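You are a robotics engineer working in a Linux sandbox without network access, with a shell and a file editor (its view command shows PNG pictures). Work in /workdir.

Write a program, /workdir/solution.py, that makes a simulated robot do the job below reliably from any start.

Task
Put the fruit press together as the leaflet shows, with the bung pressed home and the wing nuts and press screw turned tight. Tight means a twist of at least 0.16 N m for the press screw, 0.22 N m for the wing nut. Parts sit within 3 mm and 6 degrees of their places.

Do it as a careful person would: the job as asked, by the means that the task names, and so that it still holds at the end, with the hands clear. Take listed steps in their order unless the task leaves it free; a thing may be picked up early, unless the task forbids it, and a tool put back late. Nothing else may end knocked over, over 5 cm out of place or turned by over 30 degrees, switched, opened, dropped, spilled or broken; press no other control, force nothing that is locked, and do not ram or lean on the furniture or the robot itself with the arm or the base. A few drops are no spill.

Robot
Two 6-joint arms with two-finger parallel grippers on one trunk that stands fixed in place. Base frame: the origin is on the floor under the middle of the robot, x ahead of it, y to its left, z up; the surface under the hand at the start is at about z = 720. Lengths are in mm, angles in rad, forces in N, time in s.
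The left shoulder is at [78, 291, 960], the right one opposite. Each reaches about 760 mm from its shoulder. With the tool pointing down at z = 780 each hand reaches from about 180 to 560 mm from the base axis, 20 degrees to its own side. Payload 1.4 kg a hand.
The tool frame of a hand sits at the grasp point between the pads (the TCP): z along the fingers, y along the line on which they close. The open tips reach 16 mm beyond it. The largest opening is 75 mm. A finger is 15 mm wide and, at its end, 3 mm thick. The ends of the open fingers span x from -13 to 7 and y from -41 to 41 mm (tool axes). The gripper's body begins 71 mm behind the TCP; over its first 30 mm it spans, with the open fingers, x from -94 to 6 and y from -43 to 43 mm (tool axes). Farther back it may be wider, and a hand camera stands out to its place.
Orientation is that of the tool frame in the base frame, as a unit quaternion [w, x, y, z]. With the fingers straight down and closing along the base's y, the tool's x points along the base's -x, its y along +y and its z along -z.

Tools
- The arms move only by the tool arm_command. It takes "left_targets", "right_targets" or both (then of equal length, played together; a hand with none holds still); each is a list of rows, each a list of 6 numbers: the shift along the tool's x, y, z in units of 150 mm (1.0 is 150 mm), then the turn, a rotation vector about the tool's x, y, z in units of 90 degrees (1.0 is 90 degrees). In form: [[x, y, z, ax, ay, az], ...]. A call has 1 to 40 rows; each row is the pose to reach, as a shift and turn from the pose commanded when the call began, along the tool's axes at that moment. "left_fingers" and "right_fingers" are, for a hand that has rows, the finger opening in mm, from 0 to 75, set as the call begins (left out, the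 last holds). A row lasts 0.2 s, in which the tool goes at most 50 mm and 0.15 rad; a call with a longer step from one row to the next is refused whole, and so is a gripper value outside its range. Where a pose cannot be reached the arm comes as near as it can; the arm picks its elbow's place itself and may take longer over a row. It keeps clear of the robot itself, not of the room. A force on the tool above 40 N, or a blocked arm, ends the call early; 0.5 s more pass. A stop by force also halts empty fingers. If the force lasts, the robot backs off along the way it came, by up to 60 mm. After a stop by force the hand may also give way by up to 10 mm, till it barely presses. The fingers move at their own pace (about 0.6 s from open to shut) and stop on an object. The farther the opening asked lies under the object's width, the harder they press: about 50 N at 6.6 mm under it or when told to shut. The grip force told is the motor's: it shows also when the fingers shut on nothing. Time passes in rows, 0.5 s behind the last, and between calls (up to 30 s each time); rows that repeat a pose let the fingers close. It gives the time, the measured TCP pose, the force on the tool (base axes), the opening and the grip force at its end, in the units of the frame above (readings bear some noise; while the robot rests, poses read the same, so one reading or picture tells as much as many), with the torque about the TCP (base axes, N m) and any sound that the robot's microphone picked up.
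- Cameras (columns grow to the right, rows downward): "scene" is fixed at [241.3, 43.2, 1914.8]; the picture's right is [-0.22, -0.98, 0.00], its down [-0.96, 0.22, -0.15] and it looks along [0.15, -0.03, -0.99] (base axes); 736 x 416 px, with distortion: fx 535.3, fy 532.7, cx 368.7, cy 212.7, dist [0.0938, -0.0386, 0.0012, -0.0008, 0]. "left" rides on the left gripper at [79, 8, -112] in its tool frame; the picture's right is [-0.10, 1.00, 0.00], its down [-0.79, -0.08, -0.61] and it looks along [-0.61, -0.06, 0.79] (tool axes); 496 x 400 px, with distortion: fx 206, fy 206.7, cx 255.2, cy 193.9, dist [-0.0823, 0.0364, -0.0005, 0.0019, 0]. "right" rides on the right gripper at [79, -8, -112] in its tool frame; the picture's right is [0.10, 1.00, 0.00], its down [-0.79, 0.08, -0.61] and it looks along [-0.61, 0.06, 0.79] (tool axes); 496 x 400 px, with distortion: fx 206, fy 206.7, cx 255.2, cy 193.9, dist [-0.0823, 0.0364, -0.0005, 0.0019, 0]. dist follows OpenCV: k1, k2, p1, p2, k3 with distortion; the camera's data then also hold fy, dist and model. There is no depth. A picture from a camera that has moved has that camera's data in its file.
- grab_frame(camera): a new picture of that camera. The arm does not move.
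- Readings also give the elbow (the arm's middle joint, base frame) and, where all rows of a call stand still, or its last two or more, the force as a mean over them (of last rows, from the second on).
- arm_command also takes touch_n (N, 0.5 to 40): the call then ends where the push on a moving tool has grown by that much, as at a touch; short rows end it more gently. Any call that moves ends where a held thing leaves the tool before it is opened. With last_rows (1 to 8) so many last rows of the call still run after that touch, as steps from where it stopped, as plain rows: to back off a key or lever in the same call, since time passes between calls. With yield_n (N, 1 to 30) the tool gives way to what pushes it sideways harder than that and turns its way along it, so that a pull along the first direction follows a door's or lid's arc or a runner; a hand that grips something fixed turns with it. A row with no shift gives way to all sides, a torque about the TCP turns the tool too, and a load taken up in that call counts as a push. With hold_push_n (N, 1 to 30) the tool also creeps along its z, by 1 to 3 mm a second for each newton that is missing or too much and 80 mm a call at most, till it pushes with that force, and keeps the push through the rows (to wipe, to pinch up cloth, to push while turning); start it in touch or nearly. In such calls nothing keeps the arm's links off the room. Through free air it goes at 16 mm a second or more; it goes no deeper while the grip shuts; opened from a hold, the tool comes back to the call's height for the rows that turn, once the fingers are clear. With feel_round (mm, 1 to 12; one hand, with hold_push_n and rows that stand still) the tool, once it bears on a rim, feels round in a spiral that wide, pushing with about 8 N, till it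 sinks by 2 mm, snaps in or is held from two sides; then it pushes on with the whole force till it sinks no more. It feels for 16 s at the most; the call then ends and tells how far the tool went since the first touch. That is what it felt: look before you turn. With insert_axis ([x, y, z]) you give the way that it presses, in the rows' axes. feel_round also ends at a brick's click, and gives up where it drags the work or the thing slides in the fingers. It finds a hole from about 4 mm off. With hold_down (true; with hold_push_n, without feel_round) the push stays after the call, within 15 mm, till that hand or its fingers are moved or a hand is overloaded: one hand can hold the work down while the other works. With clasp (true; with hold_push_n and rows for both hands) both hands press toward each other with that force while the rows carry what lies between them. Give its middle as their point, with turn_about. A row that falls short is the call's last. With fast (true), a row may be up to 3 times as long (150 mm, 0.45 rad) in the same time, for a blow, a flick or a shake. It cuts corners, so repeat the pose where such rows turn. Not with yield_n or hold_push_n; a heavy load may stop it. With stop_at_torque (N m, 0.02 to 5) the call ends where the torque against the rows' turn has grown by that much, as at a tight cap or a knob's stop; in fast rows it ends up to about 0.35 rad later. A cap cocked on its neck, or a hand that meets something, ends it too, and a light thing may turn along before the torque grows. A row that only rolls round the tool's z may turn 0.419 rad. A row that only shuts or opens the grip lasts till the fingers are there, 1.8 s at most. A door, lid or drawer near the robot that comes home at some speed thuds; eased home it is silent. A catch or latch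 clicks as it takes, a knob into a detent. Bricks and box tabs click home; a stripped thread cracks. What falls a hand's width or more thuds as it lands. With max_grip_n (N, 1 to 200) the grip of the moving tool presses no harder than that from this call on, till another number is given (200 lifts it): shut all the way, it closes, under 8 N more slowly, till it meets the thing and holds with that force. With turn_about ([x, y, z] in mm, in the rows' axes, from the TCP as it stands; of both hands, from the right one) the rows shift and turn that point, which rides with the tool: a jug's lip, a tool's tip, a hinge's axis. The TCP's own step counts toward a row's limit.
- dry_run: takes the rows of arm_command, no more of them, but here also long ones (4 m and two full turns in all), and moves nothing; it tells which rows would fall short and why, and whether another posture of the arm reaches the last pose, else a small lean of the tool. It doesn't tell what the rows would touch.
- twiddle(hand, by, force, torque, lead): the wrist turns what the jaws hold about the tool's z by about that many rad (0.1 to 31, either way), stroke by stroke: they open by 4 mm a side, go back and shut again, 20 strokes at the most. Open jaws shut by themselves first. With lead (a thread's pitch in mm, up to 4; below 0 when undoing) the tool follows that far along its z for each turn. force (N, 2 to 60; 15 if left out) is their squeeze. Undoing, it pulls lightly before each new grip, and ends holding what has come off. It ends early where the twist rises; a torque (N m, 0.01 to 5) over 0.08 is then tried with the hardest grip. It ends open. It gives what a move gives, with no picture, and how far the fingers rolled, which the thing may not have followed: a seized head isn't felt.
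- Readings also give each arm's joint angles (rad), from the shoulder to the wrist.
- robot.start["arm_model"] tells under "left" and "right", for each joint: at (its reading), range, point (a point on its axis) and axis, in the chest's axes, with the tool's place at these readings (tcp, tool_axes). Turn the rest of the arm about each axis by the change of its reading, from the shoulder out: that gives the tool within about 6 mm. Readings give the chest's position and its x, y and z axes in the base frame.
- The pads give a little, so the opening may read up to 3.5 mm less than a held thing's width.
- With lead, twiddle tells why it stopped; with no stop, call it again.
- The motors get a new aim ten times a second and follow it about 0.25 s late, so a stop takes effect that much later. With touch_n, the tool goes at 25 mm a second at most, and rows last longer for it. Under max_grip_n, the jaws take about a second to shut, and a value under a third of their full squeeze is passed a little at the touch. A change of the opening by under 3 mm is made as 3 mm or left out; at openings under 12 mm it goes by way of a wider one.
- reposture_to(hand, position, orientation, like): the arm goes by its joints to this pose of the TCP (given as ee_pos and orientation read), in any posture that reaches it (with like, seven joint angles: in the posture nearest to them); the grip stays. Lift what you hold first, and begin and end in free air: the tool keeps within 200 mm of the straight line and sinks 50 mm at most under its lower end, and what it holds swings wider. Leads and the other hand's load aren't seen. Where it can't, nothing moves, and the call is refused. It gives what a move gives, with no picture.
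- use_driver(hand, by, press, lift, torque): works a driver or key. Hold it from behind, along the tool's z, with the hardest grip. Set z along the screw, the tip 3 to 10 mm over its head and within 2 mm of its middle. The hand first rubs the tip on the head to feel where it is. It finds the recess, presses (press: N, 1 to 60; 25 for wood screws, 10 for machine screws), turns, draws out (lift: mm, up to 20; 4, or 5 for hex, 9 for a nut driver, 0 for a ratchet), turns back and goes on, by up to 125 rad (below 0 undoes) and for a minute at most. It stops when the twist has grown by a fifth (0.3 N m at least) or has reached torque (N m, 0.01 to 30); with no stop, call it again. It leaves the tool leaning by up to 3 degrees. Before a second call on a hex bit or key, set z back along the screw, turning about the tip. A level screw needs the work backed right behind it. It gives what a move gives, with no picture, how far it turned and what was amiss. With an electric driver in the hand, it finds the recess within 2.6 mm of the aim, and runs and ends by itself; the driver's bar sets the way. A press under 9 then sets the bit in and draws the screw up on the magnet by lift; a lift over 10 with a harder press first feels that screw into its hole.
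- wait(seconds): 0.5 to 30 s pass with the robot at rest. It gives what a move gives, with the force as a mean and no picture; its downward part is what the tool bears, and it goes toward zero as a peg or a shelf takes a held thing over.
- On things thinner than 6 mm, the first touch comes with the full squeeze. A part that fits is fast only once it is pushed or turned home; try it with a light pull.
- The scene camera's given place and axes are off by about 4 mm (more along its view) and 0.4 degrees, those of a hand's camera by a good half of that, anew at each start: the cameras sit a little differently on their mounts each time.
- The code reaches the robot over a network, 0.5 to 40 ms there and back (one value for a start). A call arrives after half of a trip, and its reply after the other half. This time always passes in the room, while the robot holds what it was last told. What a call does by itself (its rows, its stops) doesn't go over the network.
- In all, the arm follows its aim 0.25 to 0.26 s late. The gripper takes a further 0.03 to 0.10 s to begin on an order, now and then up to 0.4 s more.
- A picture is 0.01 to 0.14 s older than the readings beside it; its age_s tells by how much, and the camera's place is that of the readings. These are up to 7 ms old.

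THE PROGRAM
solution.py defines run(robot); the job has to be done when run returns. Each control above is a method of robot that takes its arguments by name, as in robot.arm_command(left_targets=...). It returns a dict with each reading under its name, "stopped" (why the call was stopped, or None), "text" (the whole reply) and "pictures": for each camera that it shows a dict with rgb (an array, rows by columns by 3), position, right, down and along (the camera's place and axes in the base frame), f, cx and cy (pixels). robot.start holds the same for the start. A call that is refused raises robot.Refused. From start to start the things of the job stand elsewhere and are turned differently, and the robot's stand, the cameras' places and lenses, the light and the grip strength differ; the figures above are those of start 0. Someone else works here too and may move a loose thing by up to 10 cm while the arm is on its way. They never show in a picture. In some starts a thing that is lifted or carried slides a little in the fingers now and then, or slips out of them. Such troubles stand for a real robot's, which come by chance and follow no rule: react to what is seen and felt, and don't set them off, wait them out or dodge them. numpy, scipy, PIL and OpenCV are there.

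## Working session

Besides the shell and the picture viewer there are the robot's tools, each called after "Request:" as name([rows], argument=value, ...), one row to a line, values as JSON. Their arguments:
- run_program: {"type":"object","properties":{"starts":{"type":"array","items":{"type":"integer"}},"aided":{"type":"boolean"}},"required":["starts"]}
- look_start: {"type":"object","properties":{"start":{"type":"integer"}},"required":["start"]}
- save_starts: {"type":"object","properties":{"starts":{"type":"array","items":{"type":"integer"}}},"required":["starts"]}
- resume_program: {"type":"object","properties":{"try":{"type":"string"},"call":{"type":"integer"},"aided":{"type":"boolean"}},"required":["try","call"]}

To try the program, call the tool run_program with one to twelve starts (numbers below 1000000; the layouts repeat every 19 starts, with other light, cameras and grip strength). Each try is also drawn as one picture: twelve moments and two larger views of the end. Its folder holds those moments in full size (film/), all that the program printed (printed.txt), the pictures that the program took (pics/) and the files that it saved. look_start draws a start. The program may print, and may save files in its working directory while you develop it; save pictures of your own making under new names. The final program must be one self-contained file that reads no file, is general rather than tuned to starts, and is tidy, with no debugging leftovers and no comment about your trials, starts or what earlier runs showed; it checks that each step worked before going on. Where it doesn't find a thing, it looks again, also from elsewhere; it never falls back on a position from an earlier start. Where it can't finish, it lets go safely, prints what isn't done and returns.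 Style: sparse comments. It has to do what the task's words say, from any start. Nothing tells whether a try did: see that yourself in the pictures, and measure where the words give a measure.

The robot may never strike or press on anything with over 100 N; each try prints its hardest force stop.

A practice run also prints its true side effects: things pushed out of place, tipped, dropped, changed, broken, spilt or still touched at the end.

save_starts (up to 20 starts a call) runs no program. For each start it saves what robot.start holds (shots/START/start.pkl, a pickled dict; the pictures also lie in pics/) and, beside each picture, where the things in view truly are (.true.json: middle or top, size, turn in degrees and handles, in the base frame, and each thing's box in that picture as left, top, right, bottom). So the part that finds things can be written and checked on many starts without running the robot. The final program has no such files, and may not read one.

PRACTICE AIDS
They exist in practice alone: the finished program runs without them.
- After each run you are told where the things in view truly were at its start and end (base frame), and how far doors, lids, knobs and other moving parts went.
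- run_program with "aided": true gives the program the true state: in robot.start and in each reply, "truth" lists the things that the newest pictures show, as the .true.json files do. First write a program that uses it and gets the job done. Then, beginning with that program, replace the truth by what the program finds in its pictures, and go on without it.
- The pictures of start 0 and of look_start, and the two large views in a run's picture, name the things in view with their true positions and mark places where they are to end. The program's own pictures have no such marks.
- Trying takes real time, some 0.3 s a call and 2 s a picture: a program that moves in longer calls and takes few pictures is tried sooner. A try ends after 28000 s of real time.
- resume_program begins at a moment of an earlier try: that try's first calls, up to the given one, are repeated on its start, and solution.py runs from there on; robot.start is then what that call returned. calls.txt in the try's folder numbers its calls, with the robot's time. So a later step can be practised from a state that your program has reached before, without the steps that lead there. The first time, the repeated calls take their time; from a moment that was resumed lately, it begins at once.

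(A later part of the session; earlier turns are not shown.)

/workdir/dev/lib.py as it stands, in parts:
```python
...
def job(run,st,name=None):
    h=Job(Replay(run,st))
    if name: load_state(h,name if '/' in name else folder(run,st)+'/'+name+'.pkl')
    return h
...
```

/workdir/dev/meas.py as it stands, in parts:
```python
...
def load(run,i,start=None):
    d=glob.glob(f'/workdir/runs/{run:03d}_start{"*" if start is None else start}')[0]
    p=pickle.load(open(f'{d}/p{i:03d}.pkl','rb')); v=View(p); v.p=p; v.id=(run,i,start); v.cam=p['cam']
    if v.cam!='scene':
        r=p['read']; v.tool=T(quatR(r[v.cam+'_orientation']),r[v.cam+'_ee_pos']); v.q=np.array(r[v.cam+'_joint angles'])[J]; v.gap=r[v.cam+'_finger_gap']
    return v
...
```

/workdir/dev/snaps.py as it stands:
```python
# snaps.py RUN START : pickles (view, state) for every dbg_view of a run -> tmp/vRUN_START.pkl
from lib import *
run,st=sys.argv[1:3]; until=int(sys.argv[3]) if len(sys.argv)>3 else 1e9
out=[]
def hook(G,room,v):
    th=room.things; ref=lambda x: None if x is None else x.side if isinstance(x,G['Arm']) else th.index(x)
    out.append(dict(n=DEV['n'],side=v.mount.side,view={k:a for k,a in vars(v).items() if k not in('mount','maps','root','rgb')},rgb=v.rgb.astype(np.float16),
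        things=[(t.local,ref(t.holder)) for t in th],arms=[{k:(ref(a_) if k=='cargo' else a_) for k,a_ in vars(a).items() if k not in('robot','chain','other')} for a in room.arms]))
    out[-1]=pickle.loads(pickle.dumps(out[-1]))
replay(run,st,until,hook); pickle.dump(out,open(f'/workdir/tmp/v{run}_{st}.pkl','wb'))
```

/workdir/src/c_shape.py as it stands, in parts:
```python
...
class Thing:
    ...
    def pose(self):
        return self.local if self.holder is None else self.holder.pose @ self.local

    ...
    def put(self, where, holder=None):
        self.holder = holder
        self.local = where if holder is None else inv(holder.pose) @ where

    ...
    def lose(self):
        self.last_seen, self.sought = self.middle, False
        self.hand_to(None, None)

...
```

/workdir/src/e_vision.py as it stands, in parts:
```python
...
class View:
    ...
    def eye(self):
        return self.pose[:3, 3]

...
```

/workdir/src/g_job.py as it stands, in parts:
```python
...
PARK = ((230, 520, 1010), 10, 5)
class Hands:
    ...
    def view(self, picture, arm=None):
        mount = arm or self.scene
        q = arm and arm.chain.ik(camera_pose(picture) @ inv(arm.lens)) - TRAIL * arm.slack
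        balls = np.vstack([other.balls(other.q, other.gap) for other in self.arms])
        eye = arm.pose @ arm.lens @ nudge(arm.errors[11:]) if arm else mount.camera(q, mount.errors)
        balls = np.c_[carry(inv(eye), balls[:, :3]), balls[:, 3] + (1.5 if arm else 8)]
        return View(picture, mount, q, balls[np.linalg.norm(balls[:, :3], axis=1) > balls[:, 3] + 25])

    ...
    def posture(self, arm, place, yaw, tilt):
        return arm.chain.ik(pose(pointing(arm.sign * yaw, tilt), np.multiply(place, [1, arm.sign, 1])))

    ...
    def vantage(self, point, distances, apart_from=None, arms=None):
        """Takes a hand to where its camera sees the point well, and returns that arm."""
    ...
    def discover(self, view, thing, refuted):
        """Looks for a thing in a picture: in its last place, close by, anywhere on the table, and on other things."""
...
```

View /workdir/tmp/a.png

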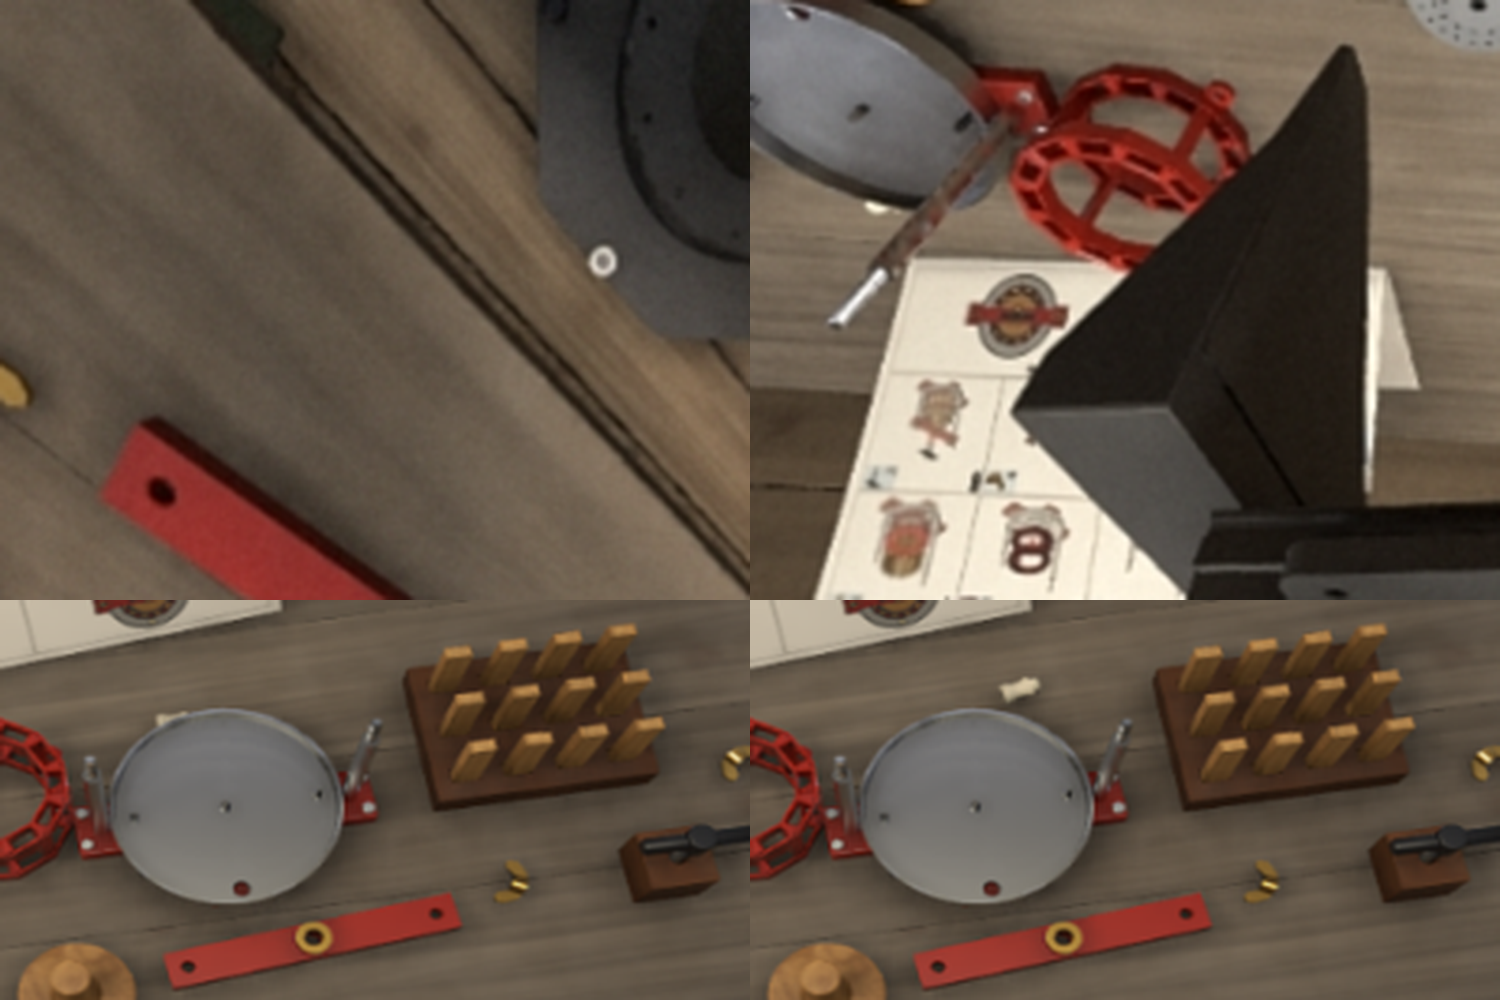

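```bash
cd /workdir && cat dev/lib.py; cat dev/t87.py | head -40; cat src/e_vision.py
```

```text
import sys,glob,pickle,os,time
os.environ['OMP_NUM_THREADS']=os.environ['OPENBLAS_NUM_THREADS']='1'
for f in sorted(glob.glob('/workdir/src/*.py'))+['/workdir/dev/debug.py']: exec(compile(open(f).read(),f,'exec'))
DEV['dir']='/workdir/tmp'
def sheet(ims,cols,name='a'):
    h=max(i.shape[0] for i in ims); w=max(i.shape[1] for i in ims)
    ims=[np.pad(i,((0,h-i.shape[0]),(0,w-i.shape[1]),(0,0))) for i in ims]
    while len(ims)%cols: ims.append(ims[0]*0)
    cv2.imwrite(f'/workdir/tmp/{name}.png',np.vstack([np.hstack(ims[i:i+cols]) for i in range(0,len(ims),cols)]))
class End(BaseException): pass
def folder(run,start='*'): return glob.glob(f'/workdir/runs/{int(run):03d}_start{start}')[0]
class Replay:
    class Refused(Exception): pass
    def __init__(s,run,start='*',until=1e9):
        s.f=open(folder(run,start)+'/tape.pkl','rb'); s.start=pickle.load(s.f); s.until=until; DEV.update(n=0,calls=0,t=0.)
    def __getattr__(s,name):
        def call(**k):
            if DEV['calls']>=s.until: raise End('until')
            try: n,_,r=pickle.load(s.f)
            except EOFError: raise End('tape out')
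            if n!=name: raise End(f'diverged at {DEV["calls"]}: {name} for {n}')
            DEV['calls']+=1; DEV['n']+=name=='grab_frame'; DEV['t']=r.get('time',DEV['t']); return r
        return call
def tape(run,start='*'):
    f=open(folder(run,start)+'/tape.pkl','rb'); out=[('start',{},pickle.load(f))]
    while True:
        try: out.append(pickle.load(f))
        except EOFError: return out
def plot(curves,w=260,h=260,dots=True,title=''):
    im=np.full((h,w,3),255,np.uint8); A=np.vstack([np.c_[x,y] for x,y in curves]); lo,hi=A.min(0),A.max(0); hi=hi+1e-6
    f=lambda x,y: np.int32((np.c_[x,y]-lo)/(hi-lo)*[w-20,-(h-34)]+[10,h-16])
    if lo[1]<0<hi[1]: cv2.polylines(im,[f([lo[0],hi[0]],[0,0])],False,(200,200,200))
    for (x,y),c in zip(curves,itertools.cycle([(200,0,0),(0,0,220),(0,150,0),(0,150,200),(150,0,150),(0,0,0)])):
        if dots!='only': cv2.polylines(im,[f(x,y)],False,c,1,cv2.LINE_AA)
        if dots:
            for p in f(x,y): cv2.circle(im,tuple(p),1,c,-1)
    cv2.putText(im,'%s y %.2f..%.2f'%(title,lo[1],hi[1]),(2,12),0,.4,(0,0,0)); cv2.putText(im,'x %.2f..%.2f'%(lo[0],hi[0]),(2,h-3),0,.4,(0,0,0)); return im
import io,contextlib,types
def replay(run,st,until=1e9,hook=None):
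    """Runs the run's own solution.py on its tape; returns its module namespace with ['H']."""
    G={}; exec(compile(open(folder(run,st)+'/solution.py').read(),'sol','exec'),G)
    R=Replay(run,st,until); G['DEV']=DEV; DEV['log']=io.StringIO(); G['Tap']=lambda r:r; G['save_state']=lambda h,*a:G.update(H=h)
    G['dbg_view']=lambda room,v,text='': hook and hook(G,room,v)
    try: G['run'](R)
    except (End,Exception) as e: print("replay end:",e)
    DEV['log']=None; return G
def job(run,st,name=None):
    h=Job(Replay(run,st))
    if name: load_state(h,name if '/' in name else folder(run,st)+'/'+name+'.pkl')
    return h
def snaps(run,st):
    """Yields (n, job, view) with the state as it was at each dbg_view."""
    f=f'/workdir/tmp/v{run}_{st}.pkl'
    if not os.path.exists(f): os.system(f'cd /workdir/dev; python3 snaps.py {run} {st} >/dev/null')
    h=job(run,st); th=h.room.things; ref=lambda x: None if x is None else getattr(h,x) if isinstance(x,str) else th[x]
    for s in pickle.load(open(f,'rb')):
        for t,(l,o) in zip(th,s['things']): t.local,t.holder=l,ref(o)
        h.room.area=WORK_AREA[:2]+around(h.base.middle,510)[2:]
        for a,d in zip(h.arms,s['arms']): vars(a).update(d); a.cargo=ref(a.cargo)
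        v=View.__new__(View); vars(v).update(s['view']); v.mount=getattr(h,s['side']); v.maps={}; v.rgb=s['rgb'].astype(np.float32); v.root=np.sqrt(v.rgb+10); v.n=s['n']
        yield s['n'],h,v
RUNS={s:r for r,ss in ((22,(0,1,3,4,5,6)),(23,(7,8,9,10,11,13)),(24,(14,15,16,17,18)),(21,(2,12))) for s in ss}
def assemble(h):
    b=h.base; h.strainer.put(b.pose@shift(z=FLOOR),b); h.cage.put(b.pose@pose(rz(90),(0,0,FLOOR)),b)
    for s,slot in zip(h.staves,SLOTS): s.put(h.cage.pose@slot,h.cage)
    h.ram.put(b.pose@shift(z=FLOOR+20),b); h.beam.put(b.pose@pose(rz(90),(0,0,SHOULDER)),b); h.bung.put(b.pose@shift(DRAIN,0,FLOOR-7.2),b)
def topview(h,x=(250,780),y=(-480,330),sc=.55,text='',extra=()):
    im=np.full((int((x[1]-x[0])*sc),int((y[1]-y[0])*sc),3),235,np.uint8)
    f=lambda P: np.int32(np.c_[(y[1]-P[:,1])*sc,(x[1]-P[:,0])*sc]*8)
    col=dict(steel=(170,170,170),cream=(255,60,60),brown=(60,90,130),wood=(90,170,220),red=(40,40,200),brass=(0,160,0),black=(0,0,0))
    S=[(carry(t.pose,s),t) for t in h.room.known() for s in t.part.solids]
    for P,t in sorted(S,key=lambda a:a[0][:,2].max()+1000*(a[1].part.size<30)):
        c=col[t.part.colour] if t is not h.leaflet else (200,220,220)
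        if t is h.base and P[:,2].max()<TABLE+18: c=(120,120,200)
        if t is h.base and P[:,2].max()>TABLE+36: c=(70,70,70)
        if t is h.base and 18<P[:,2].max()-TABLE<27: cv2.polylines(im,[cv2.convexHull(f(P))],True,c,1,cv2.LINE_AA,3); continue
        cv2.fillConvexPoly(im,cv2.convexHull(f(P)),c,cv2.LINE_AA,3)
    for P,c in extra: cv2.polylines(im,[f(np.array(P))],False,c,1,cv2.LINE_AA,3)
    cv2.putText(im,str(text),(3,16),0,.6,(0,0,0),2); return im
def frames(h,run,st,wanted):
    """Yields (n, view) from a tape, with the arms as they were read."""
    f=open(folder(run,st)+'/tape.pkl','rb'); pickle.load(f); n=0
    while n<max(wanted):
        name,k,r=pickle.load(f)
        if name=='grab_frame':
            n+=1
            if n in wanted:
                side=k['camera']; arm=None if side=='scene' else getattr(h,side)
                if arm: arm.correction=np.eye(4)
                v=h.view(r['pictures'][side],arm); v.n=n; yield n,v
        else:
            for a in h.arms:
                if a.side+'_joint angles' in r: a.note(r)
# re-run look() on the spot views of loose things, with other z spans
from lib import *
import re
DEV['quiet']=True
src=open('/workdir/src/g_job.py').read()
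a=src.index('    def look('); b=src.index('    def posture')
import textwrap
def variant(z):
    G=dict(globals()); exec(textwrap.dedent(src[a:b]).replace('span(5, 1), span(5, 1), span(2, 1)','span(5, 1), span(5, 1), span(%g, 1)'%z),G); return G['look']
for run,st in ((58,31),(58,33),(58,32),(58,34),(58,35)):
    spots={int(m[1]):m[2] for m in re.finditer(r'\d+/(\d+) \d+   spot ([a-z ]+)\[',open(folder(run,st)+'/log.txt').read())}
    prev=None
    for n,h,v in snaps(run,st):
        th=h.room.things; now=[(t.local,t.holder) for t in th]
        if n in spots and prev and spots[n]!='stave':
            arm=v.mount; cand=[k for k,t in enumerate(th) if t.part.name==spots[n] and prev[k][0] is not None and prev[k][1] is None]
            if cand:
                k=min(cand,key=lambda k:np.linalg.norm(prev[k][0][:3,3]-arm.pose[:3,3])); t=th[k]; out=''; corr=arm.correction
                for z in (2,6):
                    t.local,t.holder=prev[k]
                    if (run,st,n)==(58,31,140): t.local=on_table(727.2,-110.5,-101.1,8.4)@pose(rx(90))
                    arm.correction=v.correction; v.pose=v.camera(arm.errors); p0=v.pose; h.snap=lambda a:v
                    variant(z)(h,arm,t); f,c=h.room.agreement([v],t)
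                    out+=' | %s cam %s %.2f %d'%(fmt(t.pose[:3,3]),fmt((v.pose@inv(p0)@t.pose-t.pose)[:3,3]),f,c)
                print(st,n,spots[n][:8],out); t.local,t.holder=now[k]
        prev=now


# ---------------------------------------------------------------- pictures

# Brightness, red to green and green to blue, as logarithms against the table: middle and spread.
COLOURS = {
    "steel": ((0.55, -0.145, -0.15), (0.5, 0.06, 0.06)),
    "brown": ((-0.7, 0.22, 0.2), (0.4, 0.09, 0.14)),
    "wood": ((-0.1, 0.17, 0.34), (0.5, 0.08, 0.11)),
    "red": ((-0.4, 0.8, 0.0), (0.9, 0.35, 0.2)),
    "black": ((-0.7, -0.11, -0.12), (0.45, 0.07, 0.07)),
    "brass": ((0.2, 0.06, 0.55), (0.9, 0.09, 0.22)),
    "cream": ((0.85, -0.12, -0.02), (0.35, 0.06, 0.07)),
}
WORK_AREA = (240.0, 770.0, -560.0, 620.0)


def around(point, half):
    return point[0] - half, point[0] + half, point[1] - half, point[1] + half


class View:
    def __init__(self, picture, mount, q, balls):
        self.mount, self.q, self.balls, self.correction = mount, q, balls, mount.correction
        self.pose = self.camera(mount.errors)
        self.focal = np.array([picture["f"], picture.get("fy", picture["f"])])
        self.centre = np.array([picture["cx"], picture["cy"]], float)
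        self.dist = np.array(picture.get("dist", np.zeros(5)), float)
        self.rgb = cv2.GaussianBlur(picture["rgb"].astype(np.float32), (0, 0), 0.6)
        self.root = np.sqrt(self.rgb + 10)
        self.size = np.array(self.rgb.shape[1::-1])
        self.maps = {}

    def camera(self, errors):
        return self.correction @ self.mount.camera(self.q, errors)

    @property
    def eye(self):
        return self.pose[:3, 3]

    def project(self, points):
        local = (points - self.eye) @ self.pose[:3, :3]
        depth = np.maximum(local[..., 2], 1e-3)
        x, y = (np.clip(local[..., i] / depth, -2, 2) for i in (0, 1))
        k1, k2, p1, p2, k3 = self.dist
        r = x * x + y * y
        g = np.maximum(1 + r * (k1 + r * (k2 + r * k3)), 0.7) + 2 * (p1 * y + p2 * x)
        return np.stack([x * g + p2 * r, y * g + p1 * r], -1) * self.focal + self.centre

    def inside(self, uv, border=3):
        return ((uv > border) & (uv < self.size - 1 - border)).all(-1)

    def open_to(self, points):
        """Which points are in the picture and not behind an arm."""
        clear = self.inside(self.project(points))
        balls = carry(self.pose, self.balls[:, :3]) - self.eye
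        clear[clear] = ~pierced(points[clear] - self.eye, balls, self.balls[:, 3]).any(1)
        return clear

    def sample(self, image, uv, method=cv2.INTER_LINEAR):
        uv = uv.astype(np.float32)
        return np.concatenate([cv2.remap(image, uv[i:i + 30000], None, method) for i in range(0, len(uv), 30000)])

    def pixel_size(self, point):
        return np.linalg.norm(point - self.eye) / self.focal[0]

    def table_tone(self):
        table = at_height(grid(np.arange(290, 660, 15), np.arange(-400, 500, 15)), TABLE)
        return np.median(np.log(self.sample(self.rgb, self.project(table[self.open_to(table)])[None])[0] + 8), 0)

    def colour(self, name):
        """How much each pixel looks like the colour, 0 to 1."""
        if "tone" not in self.maps:
            logs = np.log(self.rgb + 8) - self.mount.tone
            self.maps["tone"] = logs @ np.float32([[1 / 3, 1, 0], [1 / 3, -1, 1], [1 / 3, 0, -1]])
        if name not in self.maps:
            middle, width = np.float32(COLOURS[name])
            self.maps[name] = np.exp(-0.25 * (((self.maps["tone"] - middle) / width) ** 2).sum(2) ** 1.5)
        return self.maps[name]

    def grain(self, blur):
        """The direction of the edge at each pixel, as a vector at twice its angle."""
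        if blur not in self.maps:
            gx, gy = (cv2.Sobel(self.root, -1, i, 1 - i) / 8 for i in (1, 0))
            tensor = np.dstack([(gx * gx - gy * gy).sum(2), 2 * (gx * gy).sum(2), (gx * gx + gy * gy).sum(2)])
            tensor /= tensor[..., 2:] + 0.12
            self.maps[blur] = cv2.GaussianBlur(tensor[..., :2], (0, 0), blur)
        return self.maps[blur]

    def normals(self, points, tangents):
        along = unit(self.project(points + 0.5 * tangents) - self.project(points))
        return along[..., ::-1] * [-1, 1]

    def support(self, points, normals, blur):
        """Summed agreement of the picture with each set of edge points."""
        grain = self.sample(self.grain(blur), self.project(points).reshape(-1, points.shape[-2], 2))
        nx, ny = np.moveaxis(normals, -1, 0)
        grain = grain.reshape(points.shape[:-1] + (2,))
        return (grain[..., 0] * (nx * nx - ny * ny) + grain[..., 1] * 2 * nx * ny).sum(-1)

    def match(self, uv, normals, reach):
        """How far along its normal the nearest clear edge lies from each point, and how clear it is."""
        steps = np.arange(-reach - 1.5, reach + 1.51, 0.5)
        lines = uv[:, None] + normals[:, None] * steps[:, None]
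        along = normals[:, None, ::-1] * [1, -1]
        profile = sum(self.sample(self.root, lines + k * along, cv2.INTER_CUBIC) for k in (-1, 0, 1)) / 3
        slope = np.linalg.norm(profile[:, 2:] - profile[:, :-2], axis=2)
        peak = (slope[:, 1:-1] >= slope[:, 2:]) & (slope[:, 1:-1] > slope[:, :-2])
        merit = peak * np.minimum(slope[:, 1:-1], 1.5) * np.exp(-(steps[2:-2] / reach) ** 2)
        i, j = np.arange(len(uv)), merit.argmax(1) + 1
        a, b, c = slope[i, j - 1], slope[i, j], slope[i, j + 1]
        fine = np.clip(0.25 * (a - c) / np.minimum(a - 2 * b + c, -1e-6), -0.5, 0.5)
        return steps[j + 1] + fine, peak.any(1) * np.clip((b - 0.15) / 0.5, 0, 1)


class Room:
    """What stands where, and the fitting of that to pictures."""

    def __init__(self, arms):
        self.arms, self.things, self.area = arms, [], WORK_AREA

    def add(self, part, local=None, holder=None):
        self.things.append(Thing(part, local, holder))
        return self.things[-1]

    def known(self):
        return [thing for thing in self.things if thing.found]

    def hidden(self, eye, points, things):
        hidden = np.zeros(len(points), bool)
        if things:
            poses = np.array([thing.pose for thing in things])
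            middles = carry(poses, [[thing.part.middle] for thing in things])[:, 0]
            near = pierced(points - eye, middles - eye, np.array([thing.part.size for thing in things]))
            for thing, M, rays in zip(things, inv(poses), near.T):
                rays = rays & ~hidden
                if rays.any():
                    hidden[rays] = thing.part.hides(carry(M, eye), carry(M, points[rays]))
        return hidden

    def covered(self, view, points, things=None):
        covered = ~view.open_to(points)
        covered[~covered] = self.hidden(view.eye, points[~covered], self.known() if things is None else things)
        return covered

    def outline(self, view, things):
        """The edge points of things that the view shows, their directions and whose they are."""
        points, tangents, owners = [np.zeros((0, 3))], [np.zeros((0, 3))], [np.zeros(0, int)]
        for k, thing in enumerate(things):
            M = thing.pose
            p, t = thing.part.edges(carry(inv(M), view.eye))
            points.append(carry(M, p))
            tangents.append(t @ M[:3, :3].T)
            owners.append(np.full(len(p), k))
        points, tangents, owners = np.vstack(points), np.vstack(tangents), np.concatenate(owners)
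        shown = ~self.covered(view, points) & (np.abs((unit(points - view.eye) * tangents).sum(1)) < 0.985)
        return points[shown], tangents[shown], owners[shown]

    def family(self, thing):
        return [other for other in self.known() if other.rides(thing)]

    def agreement(self, views, *things):
< truncated lines 282-360 >
...        uv = view.project(points)
                    gap = ((target - uv) * normals).sum(1)
                    rate = np.stack([((view.project(points + d) - uv) * normals).sum(1) for d in 0.1 * np.eye(3)], 1) * 10
                    J = -np.c_[rate, np.cross(points - view.eye, rate)] @ links[view]
                    for thing, basis in movers.items():
                        own = np.array([t.rides(thing) for t in things])[owners]
                        J[own, slot[thing]] = np.c_[rate, np.cross(points - thing.pose[:3, 3], rate)][own] @ basis
                    w = weight / (1 + (gap / (0.3 * reach)) ** 2) ** 2 / 0.6 ** 2
                    information = information + J.T @ (J * w[:, None])
                    pull = pull + J.T @ (w * gap)
                x = x + np.linalg.solve(information, pull)
                apply()
        doubt = np.linalg.inv(information)
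        for mount in mounts if learn else []:
            mount.errors = mount.errors + bases[mount] @ x[slot[mount]]
            mount.doubt = bases[mount] @ doubt[slot[mount], slot[mount]] @ bases[mount].T

    def swivel(self, view, things, limit):
        """Turns the view's camera, by up to limit degrees, to where it best shows the things."""
        for half, step, blur in ((limit, 0.9, 2.5), (1.0, 0.33, 1.0)):
            points, tangents, _ = self.outline(view, things)
            if len(points) < 30:
                return
            thin = len(points) // 160 + 1
            points, tangents = points[::thin], tangents[::thin]
            spins = turn(np.radians(grid(span(half, step), span(half, step), span(half, 2 * step))) @ view.pose[:3, :3].T)
            scores = view.support((points - view.eye) @ spins + view.eye, view.normals(points, tangents), blur)
            view.pose = pose(spins[scores.argmax()] @ view.pose[:3, :3], view.eye)

    def choose(self, views, thing, poses, blur, head_start=0.0):
        """Puts the thing at the one of these poses that the views bear out best. The first may have a head start."""
        moves, scores = poses @ inv(thing.pose), np.r_[head_start, np.zeros(len(poses) - 1)]
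        for view in views:
            points, tangents, _ = self.outline(view, self.family(thing))
            if len(points) > 5:
                thin = len(points) // 100 + 1
                for i in range(0, len(poses), 1500):
                    M = moves[i:i + 1500]
                    moved = carry(M, points[::thin])
                    normals = view.normals(moved, tangents[::thin] @ np.swapaxes(M[:, :3, :3], 1, 2))
                    scores[i:i + 1500] += view.support(moved, normals, blur)
        if scores.any():
            thing.put(poses[scores.argmax()], thing.holder)

    def best_views(self, views, point, size, n=3):
        """The views that show the place most closely."""
        probes = point + np.r_[at_height(ngon(0.6 * size, 6), 0), [12 * UP]]
        merits = [(~self.covered(view, probes)).mean() ** 2 / view.pixel_size(point) for view in views]
        return [views[i] for i in np.argsort(merits)[::-1][:n] if merits[i] > 0]

    def silhouette(self, view, things):
        mask = np.zeros(view.rgb.shape[:2], np.uint8)
        for thing in things:
            for solid in thing.part.solids:
                corners = carry(thing.pose, solid)
                if ((corners - view.eye) @ view.pose[:3, 2]).min() > 20:
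                    cv2.fillConvexPoly(mask, cv2.convexHull(np.int32(view.project(corners).round())), 1)
        return mask

    def vacant(self, view):
        """The pixels that show none of the known things."""
        return np.float32(1 - cv2.dilate(self.silhouette(view, self.known()), np.ones((3, 3))))

    def spill(self, view, thing):
        """How much the thing's colour goes on beyond its outline."""
        gaps = cv2.distanceTransform(1 - self.silhouette(view, [thing]), cv2.DIST_L2, 3)
        pixel = view.pixel_size(thing.middle)
        band = (gaps > 1.5 + 2 / pixel) & (gaps < 3 + 9 / pixel) & (self.vacant(view) > 0)
        return view.colour(thing.part.colour)[band].sum() / (band.sum() + 10)

    def hints(self, views, thing, area, level):
        """Places in the area where the colours suggest the thing, best first, each with a way to lie."""
        (x0, y0), (x1, y1) = np.maximum(area, self.area)[::2], np.minimum(area, self.area)[1::2]
        step = 1.5 if thing.part.small else 3.0
        xs, ys = np.arange(x0, max(x1, x0 + 20), step), np.arange(y0, max(y1, y0 + 20), step)
        places, hints = grid(xs, ys), []
        masks = [self.vacant(view) if level == TABLE else np.ones_like(view.rgb[..., 0]) for view in views]
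        for rest, period, faces in thing.part.rests:
            total, weights = 0.0, 5e-2
            for face, (view, mask) in itertools.product(np.atleast_1d(faces), zip(views, masks)):
                points = at_height(places, level + face)
                coarse = points.reshape(len(xs), len(ys), 3)[2::4, 2::4]
                shown = np.float32(view.open_to(coarse.reshape(-1, 3))).reshape(coarse.shape[:2])
                if shown.any():
                    uv = view.project(points).reshape(len(xs), len(ys), 2)
                    weight = cv2.resize(shown, uv.shape[1::-1]) * view.sample(mask, uv) / view.pixel_size(points.mean(0))
                    total, weights = total + weight * view.sample(view.colour(thing.part.colour), uv), weights + weight
            if np.ndim(total) == 0:
                break
            plan, best = np.float32(total / weights), np.zeros((len(xs), len(ys)), np.float32)
            half = int(thing.part.size / step) + 8
            for yaw in np.arange(0, period or 1, 15):
                mask = np.zeros((2 * half + 1,) * 2, np.uint8)
                for solid in thing.part.solids:
                    corners = carry(pose(rz(yaw)) @ rest, solid)[:, 1::-1] / step + half
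                    cv2.fillConvexPoly(mask, cv2.convexHull(np.int32(corners.round())), 1)
                ring = cv2.dilate(mask, np.ones((11, 11))) - cv2.dilate(mask, np.ones((3, 3)))
                best = np.maximum(best, cv2.filter2D(plan, -1, np.float32(mask / mask.sum() - 0.8 * ring / ring.sum())))
            peaks = np.flatnonzero((best == cv2.dilate(best, np.ones((13, 13)))) & (best > 0.06))
            hints += [(best.flat[i], places[i], rest, period) for i in peaks]
        return [hint[1:] for hint in sorted(hints, key=lambda hint: -hint[0])]

    def try_at(self, views, thing, place, rest, period, level, half):
        """Tries all turns and small shifts of the thing about a place, and leaves it at the best."""
        pixel = min(view.pixel_size(np.r_[place, level]) for view in views)
        step = max(1.5 * pixel, half / 5)
        shifts = at_height(grid(span(half, step), span(half, step)), 0)
        turns = span(15, min(15, np.degrees(1.5 * step / thing.part.size))) if period else np.zeros(1)
        best = (-np.inf,)
        for yaw in np.arange(0, period or 1, 30):
            thing.put(pose(rz(yaw), (*place, level)) @ rest)
            centre, scores, count = np.r_[place, level], 0.0, 15
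            for view in views:
                points, tangents, _ = self.outline(view, self.family(thing))
                if len(points):
                    thin = len(points) // 120 + 1
                    spun = (points[::thin] - centre) @ np.swapaxes(rz(turns), 1, 2) + centre
                    normals = view.normals(spun, tangents[::thin] @ np.swapaxes(rz(turns), 1, 2))
                    scores = scores + view.support(spun[:, None] + shifts[:, None], normals[:, None], 1.0)
                    count += spun.shape[1]
            if count > 15 and scores.max() / count > best[0]:
                i, j = np.unravel_index(scores.argmax(), scores.shape)
                best = scores.max() / count, pose(rz(yaw + turns[i]), centre + shifts[j]) @ rest
        if len(best) > 1:
            thing.put(best[1])

    def merit(self, views, thing):
        fit, count = self.agreement(views, thing)
        colour = self.tint(views, thing) - (2 * self.spill(views[0], thing) if thing.part.slim else 0)
        return fit * np.clip(0.5 + colour / 0.4, 0, 1) * min(1.0, count / 50 if len(views) > 1 else count / 25)

    def evidence(self, view, thing, unseen=1.0):
        """How well edges and colour bear the thing out, if the view shows enough of it."""
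        fit, count = self.agreement([view], thing)
        return fit + min(self.tint([view], thing), 0.2) if count > 15 else unseen

    def absent(self, view, thing):
        """Whether the view plainly shows the thing's place without it."""
        others, place = [other for other in self.known() if not other.rides(thing)], thing.local
        if self.covered(view, carry(thing.pose, thing.part.spots), others).mean() > 0.3 or self.tint([view], thing) > 0.08:
            return False
        fit = self.agreement([view], thing)[0]
        self.adjust([view], {thing: spread(3, 3, 1, az=3)}, reaches=(6, 4, 2))
        fit, thing.local = max(fit, self.agreement([view], thing)[0] - 0.1), place
        return fit < 0.2

    def refine(self, views, thing, reaches=(3, 2, 1.5)):
        """Fits a thing that rests on something level, also in the turns that look alike, and tells how well it fits."""
        freedom = np.c_[spread(4, 4, 0.4, az=8), spread_about(thing.pose, thing.pose, az=5 * thing.part.small)]
        self.adjust(views, {thing: freedom}, reaches=reaches)
        first, floor, results = thing.pose, thing.corners[:, 2].min(), []
        shifts = pose(p=at_height(grid(span(5, 1), span(5, 1)), 0))
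        for other in [None] + [np.eye(4)] * thing.part.small + thing.part.alike:
            if other is not None:
                thing.put(first @ other, thing.holder)
                if thing.corners[:, 2].min() < floor - 1:
                    continue
                if thing.part.small:
                    self.choose(views, thing, shifts @ thing.pose, 1.0)
                self.adjust(views, {thing: freedom}, reaches=reaches)
            fit, count = self.agreement(views, thing)
            signs = self.hues(views, thing, thing.part.telltale, self.known()) - 0.3
            stays = other is None or np.trace(other) > 3.99
            results.append(((fit - 0.3) * count + 8 * signs.sum() + 30 * self.tint(views, thing) + 5 * stays, thing.local))
        dbg("  alike", np.array([result[0] for result in results])) if thing.part.alike else None
        thing.local = max(results, key=lambda result: result[0])[1]
        merit, M = self.merit(views, thing), thing.pose
        if thing.part.pitch and slant(M) > 45:
            # A nut that has rolled onto one wing is gripped as if it lay level.
            thing.put(M @ pose(rz(-np.degrees(np.arctan(M[2, 0] / M[2, 1])))), thing.holder)
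        return merit

    def grope(self, views, thing):
        """Fits a thing that may lie askew, on top of something. It stays as it is unless that fits clearly better."""
        rng, first, results = np.random.default_rng(0), shift(z=4) @ thing.pose, [(1.2 * self.merit(views, thing), thing.local)]
        for _ in range(4):
            thing.put(first, thing.holder)
            for size, blur in ((1, 3.0), (0.5, 2.0), (0.25, 1.0)):
                moves = rng.normal(0, size, (1500, 6)) @ spread(6, 6, 7, 7, 7, 5)
                self.choose(views, thing, displaced(thing.pose, moves), blur)
            self.adjust(views, {thing: spread(2, 2, 2, 2, 2, 2)}, reaches=(4, 3, 2, 1.5))
            if thing.corners[:, 2].min() > TABLE - 3:
                results.append((self.merit(views, thing), thing.local))
        thing.local = max(results, key=lambda result: result[0])[1]

    def search(self, views, thing, area=WORK_AREA, level=TABLE, least=0.42, shun=(), askew=False):
        """Looks for the thing, unless it is borne out best where it is. If it isn't found, it keeps no place."""
        best, known = (least, None), thing.pose if thing.found else None
        thing.local = thing.holder = None
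        taken = self.known()
        hints = [hint for hint in self.hints(views, thing, area, level)
                 if (askew or self.room_at(np.r_[hint[0], level + 5], taken) > 0)
                 and all(np.linalg.norm(hint[0] - place[:2]) > 15 for place in shun)]
        for hint in [None] * (known is not None) + hints[:3 + 2 * len(thing.part.rests)]:
            if best[0] > 0.62 and (len(thing.part.rests) == 1 or np.linalg.norm(hint[0] - best[1][:2, 3]) > 25):
                continue
            thing.local = None
            near = self.best_views(views, np.r_[hint[0] if hint else known[:2, 3], level + 15], thing.part.size)
            if not near:
                continue
            if hint:
                self.try_at(near, thing, *hint, level, 6 + thing.part.size / 8)
            else:
                thing.put(known)
            if askew:
                self.grope(near, thing)
            merit = self.refine(near, thing) + 0.03 * (hint is None)
            dbg("  try", thing, merit)
            if merit > best[0] and self.room_at(carry(thing.pose, thing.part.spots), taken) > (-3 if askew else -1.5):
                best = merit, thing.pose
        thing.local = best[1]
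        return thing.found

    def reconsider(self, view, thing, least):
        """Looks for a loose thing anew, in all its ways to lie, where it is taken to be."""
        level, place = thing.corners[:, 2].min(), thing.local
        area, askew = around(thing.middle, 30 + thing.part.size / 2), not thing.part.slim and slant(thing.pose) > 1
        if not self.search([view], thing, area, level if level > TABLE + 8 else TABLE, least, askew=askew):
            thing.local = place
            return False
        return True

    def room_at(self, points, things):
        points = np.atleast_2d(points)
        return self.clearance(np.c_[points, np.zeros(len(points))], things, floor=False)

    def clearance(self, balls, things, cap=40.0, floor=True):
        """The least distance of each set of balls from the things and the table."""
        flat = balls.reshape(-1, 4)
        gaps = np.minimum(flat[:, 2] - flat[:, 3] - TABLE, cap) if floor else np.full(len(flat), cap, float)
        for thing in things:
            reach = thing.part.size + cap + flat[:, 3]
            near = np.flatnonzero(((flat[:, :3] - thing.middle) ** 2).sum(1) < reach ** 2)
            for frame, (hx, hy, hz, corner, wall) in thing.part.bulk if len(near) else []:
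                x, y, z = (np.abs(carry(inv(thing.pose @ frame), flat[near, :3])) - [hx - corner, hy - corner, hz]).T
                side = np.hypot(np.maximum(x, 0), np.maximum(y, 0)) + np.minimum(np.maximum(x, y), 0) - corner
                side = np.maximum(side, -side - wall)
                gap = np.hypot(np.maximum(side, 0), np.maximum(z, 0)) + np.minimum(np.maximum(side, z), 0)
                gaps[near] = np.minimum(gaps[near], gap - flat[near, 3])
        return gaps.reshape(balls.shape[:-1]).min(-1)
```

```bash
cd /workdir/dev && cat > t90.py <<'E'
# what does discover find in the last picture of 062/36?
from lib import *
import json
from PIL import Image
h=job(64,36,'survey')
def pic(name):
    d=json.load(open(f'/workdir/runs/062_start36/pics/{name}.json')); d['rgb']=np.array(Image.open(f'/workdir/runs/062_start36/pics/{name}.png').convert('RGB')); return d
print({k:v for k,v in pic('079_left').items() if k!='rgb'})
print(h.bung, h.bung.last_seen)
h.left.q=h.posture(h.left,*PARK); h.left.correction=np.eye(4)
h.bung.put(pose(p=[25,-93,0])@h.bung.pose); h.bung.lose()
p=pic('079_left')
v=h.view(p,h.left)
print(h.discover(v,h.bung,[]), h.bung)
h.travel=lambda *a:None
if h.bung.found: print(h.vantage(h.bung.middle, np.array([140,190,250])+h.bung.part.size, v.eye))
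E
python3 t90.py 2>&1 | tail -20
```

```text
{'position': [139.2, 510.3, 1113.5], 'right': [-0.0831, 0.9965, 0.0021], 'down': [0.7331, 0.0596, 0.6775], 'along': [0.675, 0.0577, -0.7355], 'f': 206.0, 'cx': 255.2, 'cy': 193.9, 'fy': 206.7, 'dist': [-0.0823, 0.0364, -0.0005, 0.0019, 0], 'model': 'radial', 'age_s': 0.026}
<lib.Thing object at 0x7f77db403850> None
Traceback (most recent call last):
  File "/workdir/dev/t90.py", line 10, in <module>
    h.left.q=h.posture(h.left,*PARK); h.left.correction=np.eye(4)
    ^^^^^^^^
AttributeError: property 'q' of 'Arm' object has no setter
```

```bash
cd /workdir/dev && cat ../src/d_arm.py | sed -n 1,140p
```

```text
# ---------------------------------------------------------------- the arms

STIFFNESS = np.array([80.0, 80.0, 80.0, 9.5, 9.5, 9.5])
FRICTION = np.radians([0.38, 0.42, 0.42, 0.61, 0.68, 0.65])
# Angles for each N m of load: the friction that it adds, and by how much the motors overbear it.
RUB = np.radians([0.107, 0.107, 0.107, 0.55, 0.8, 0.7])
YIELD = np.radians([0, 0.018, 0.035, 0.05, 0.64, 0])
TRAIL = np.radians([0.2, 0.07, 0.03, 0.04, 0.1, 0.06])
PLAY = np.radians([0, 0, 0, 0.13, 0.12, 0.2])
FLEX = np.radians([0, 0, 0, 0.42, 0, 0])
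DROOP = np.radians([0, 0.3, 0.1, 0, 0, 0])
TRUNK = np.array([162.0, 440.0, 935.0])


def finger_balls():
    """x, y, z and radius, with y from the pad."""
    balls = []
    for z in (14.5, 11, 7, 3, -2, -8, -15, -24, -35, -47):
        r = np.interp(-z, [-16, 0, 20, 40, 55], [2.6, 5, 12, 20, 26]) / 2
        far = np.interp(-z, [-16, 0, 18, 35, 48], [-5, -15, -35, -60, -94])
        n = min(int((8 - far) / (2 * r)) + 1, 5)
        balls += [(x, r, z, r) for x in np.linspace(far + r, 8 - r, n)]
    return np.array(balls)


FINGER = np.r_[finger_balls(), [(x, 17, -68, 15) for x in (-80, -55, -30, -5)]]
PALM = np.array([(x, y, -74, 15) for x in (-80, -55, -30, -5) for y in (-32, -11, 11, 32)]
                + [(-44, 0, z, 33) for z in (-105, -130, -155)])


def camera_pose(picture):
    axes = np.array([picture["right"], picture["down"], picture["along"]]).T
    return pose(Rotation.from_matrix(axes).as_matrix(), picture["position"])


class Mount:
    """The fixed camera's error of place, learnt from what it sees."""

    jitter = spread(0.05, 0.05, 0.05, 0.003, 0.003, 0.003)
    correction = np.eye(4)

    def __init__(self, picture):
        self.side = "scene"
        self.given = camera_pose(picture)
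        self.errors, self.tone = np.zeros(6), None
        self.doubt = np.diag(np.r_[4, 4, 6, np.radians([0.3] * 3)] ** 2)

    def camera(self, q, errors):
        return displaced(self.given, errors)


class Arm:
    """An arm with soft joints. Its errors of stand, joints and camera are learnt from its pictures."""

    jitter = spread(0.8, 0.8, 0.8, 0.12, 0.12, 0.12)

    def __init__(self, robot, side):
        self.robot, self.side = robot, side
        self.sign = 1 if side == "left" else -1
        self.chain = Chain(robot.start, side)
        self.errors, self.doubt = np.radians(-0.75) * np.eye(17)[4], self.first_doubt()
        self.way, self.slack, self.sag = np.zeros(6), np.zeros(6), np.zeros(6)
        self.friction, self.heard = FRICTION.copy(), []
        self.note(robot.start)
        self.aim = self.motors.copy()
        self.lens = inv(self.chain.fk(self.motors)) @ camera_pose(robot.start["pictures"][side])
        x, y, z = self.lens[:3, 3]
        self.stalk = np.array([(s * x, y, z - 9, 8) for s in (0, 0.2, 0.4, 0.6, 0.8)] + [(x + 8, y, z - 9, 17)])
        self.correction = np.eye(4)
        self.cargo, self.held_gap, self.held_at, self.held_as, self.mishaps = None, 0.0, None, None, 0
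        self.aligned, self.tone, self.other = False, None, None

    def first_doubt(self):
        """The covariance of the errors. Their shifts of the tool cancel where it stands ahead of the shoulder."""
        ahead, angles = np.array([430.0, 0, -110]), [5, 8, 9, 10]
        levers = self.chain.jacobian(self.chain.ik(pose(pointing(0, 0), self.chain.shoulder + ahead)))[:3]
        sizes = np.r_[2, 2, 2.5, np.radians([0.35, 0.35, 0.35, 0.15, 0.25, 2.4, 1.6, 2.6]), 2, 2, 2, np.radians([0.15] * 3)]
        causes = np.diag(sizes)
        causes[:3, angles] = -np.c_[np.cross(UP, ahead), levers[:, 3:]] * sizes[angles]
        return causes @ causes.T

    def note(self, reply):
        q = np.array(reply[self.side + "_joint angles"])[JOINTS]
        J, rounding = self.chain.jacobian(q)[:3], reply[self.side + "_ee_pos"] - self.chain.fk(q)[:3, 3]
        self.motors = q + J.T @ np.linalg.solve(J @ J.T + 5e3 * np.eye(3), rounding)
        self.gap, self.squeeze = reply[self.side + "_finger_gap"], reply[self.side + "_gripper_force"]
        self.force = np.array(reply.get(self.side + "_mean force", reply[self.side + "_contact_force"]))
        self.torque = np.array(reply[self.side + "_ft_torque"])
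        self.heard += [reply["heard"]] if reply.get("heard") else []

    @property
    def q(self):
        return self.motors - TRAIL * self.slack

    @property
    def pose(self):
        return self.tool(self.q)

    @property
    def foot(self):
        """The middle of the underside of the held thing, in the tool frame."""
        return self.cargo.local[:3, 3]

    def stand(self, errors):
        centre = pose(p=self.chain.shoulder)
        return centre @ nudge(errors[:6]) @ inv(centre)

    def bend(self, q, errors):
        load = self.chain.loads(q)
        return np.r_[0, errors[6:11]] + DROOP + FLEX * load + PLAY * np.tanh(load / 0.05)

    def camera(self, q, errors):
        return self.stand(errors) @ self.chain.fk(q + self.bend(q, errors)) @ self.lens @ nudge(errors[11:])

    def tool(self, q):
        return self.correction @ self.stand(self.errors) @ self.chain.fk(q + self.bend(q, self.errors))

    def solve(self, goals, exact=True):
        links = self.chain.ik(inv(self.correction @ self.stand(self.errors)) @ goals)
        q = links - np.r_[0, self.errors[6:11]]
        for _ in range(2 * exact):
            q = links - self.bend(q, self.errors)
        return q

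    def elbow_room(self, q):
        """How far the elbow is from nearly straight, both as it reads and as it really is."""
        swing, bend = self.chain.hand * q[..., 0], q[..., 2] + self.chain.crook
        farther = (self.errors[0] * np.cos(swing) + self.errors[1] * np.sin(swing)) * (1 / self.chain.links).sum()
        return np.minimum(bend, np.arccos(np.clip(np.cos(bend) + farther, -1, 1))) - 0.18

    def margin(self, q):
        """The least angle left to a joint's end."""
        low, high = self.chain.limits.T
        return np.minimum(np.minimum(q - low, high - q).min(-1), self.elbow_room(q))

    def hand_balls(self, gap):
        """Balls that fill the hand, in the tool frame, for one or more openings."""
        half = np.asarray(gap, float)[..., None, None] / 2
```

```bash
cd /workdir/dev && sed -i 's/^h.left.q=h.posture(h.left,\*PARK);/h.left.motors=h.posture(h.left,*PARK);/; s/print(h.discover(v,h.bung,\[\]), h.bung)/print(h.discover(v,h.bung,[]), fmt(h.bung))/' t90.py && sed -i 's/^h.bung.put(pose(p=\[25,-93,0\])@h.bung.pose)/h.bung.put(on_table(615,-25,0,9)@pose(ry(90)))/' t90.py && python3 t90.py 2>&1 | tail -20
```

```text
{'position': [139.2, 510.3, 1113.5], 'right': [-0.0831, 0.9965, 0.0021], 'down': [0.7331, 0.0596, 0.6775], 'along': [0.675, 0.0577, -0.7355], 'f': 206.0, 'cx': 255.2, 'cy': 193.9, 'fy': 206.7, 'dist': [-0.0823, 0.0364, -0.0005, 0.0019, 0], 'model': 'radial', 'age_s': 0.026}
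<lib.Thing object at 0x7fd24af0b850> None
44/18 123   alike [-1.5   6.06 -4.28 -3.4 ]
44/18 123   try bung[618.6 -20.1 729.0 yaw -90.6 slant 90.0] 0.19
44/18 123   alike [34.96 33.76 29.15 29.17]
44/18 123   try bung[743.7 -48.3 729.0 yaw 60.3 slant 90.0] 0.40
44/18 123   alike [32.78 33.23 30.05 30.07]
44/18 123   try bung[766.1 -59.8 729.0 yaw 59.6 slant 90.0] 0.27
44/18 123   alike [13.68 13.7  15.93  5.62]
44/18 123   try bung[623.1 -3.0 728.9 yaw -74.6 slant 90.0] 0.24
True bung[743.7 -48.3 729.0 yaw 60.3 slant 90.0]
None
```

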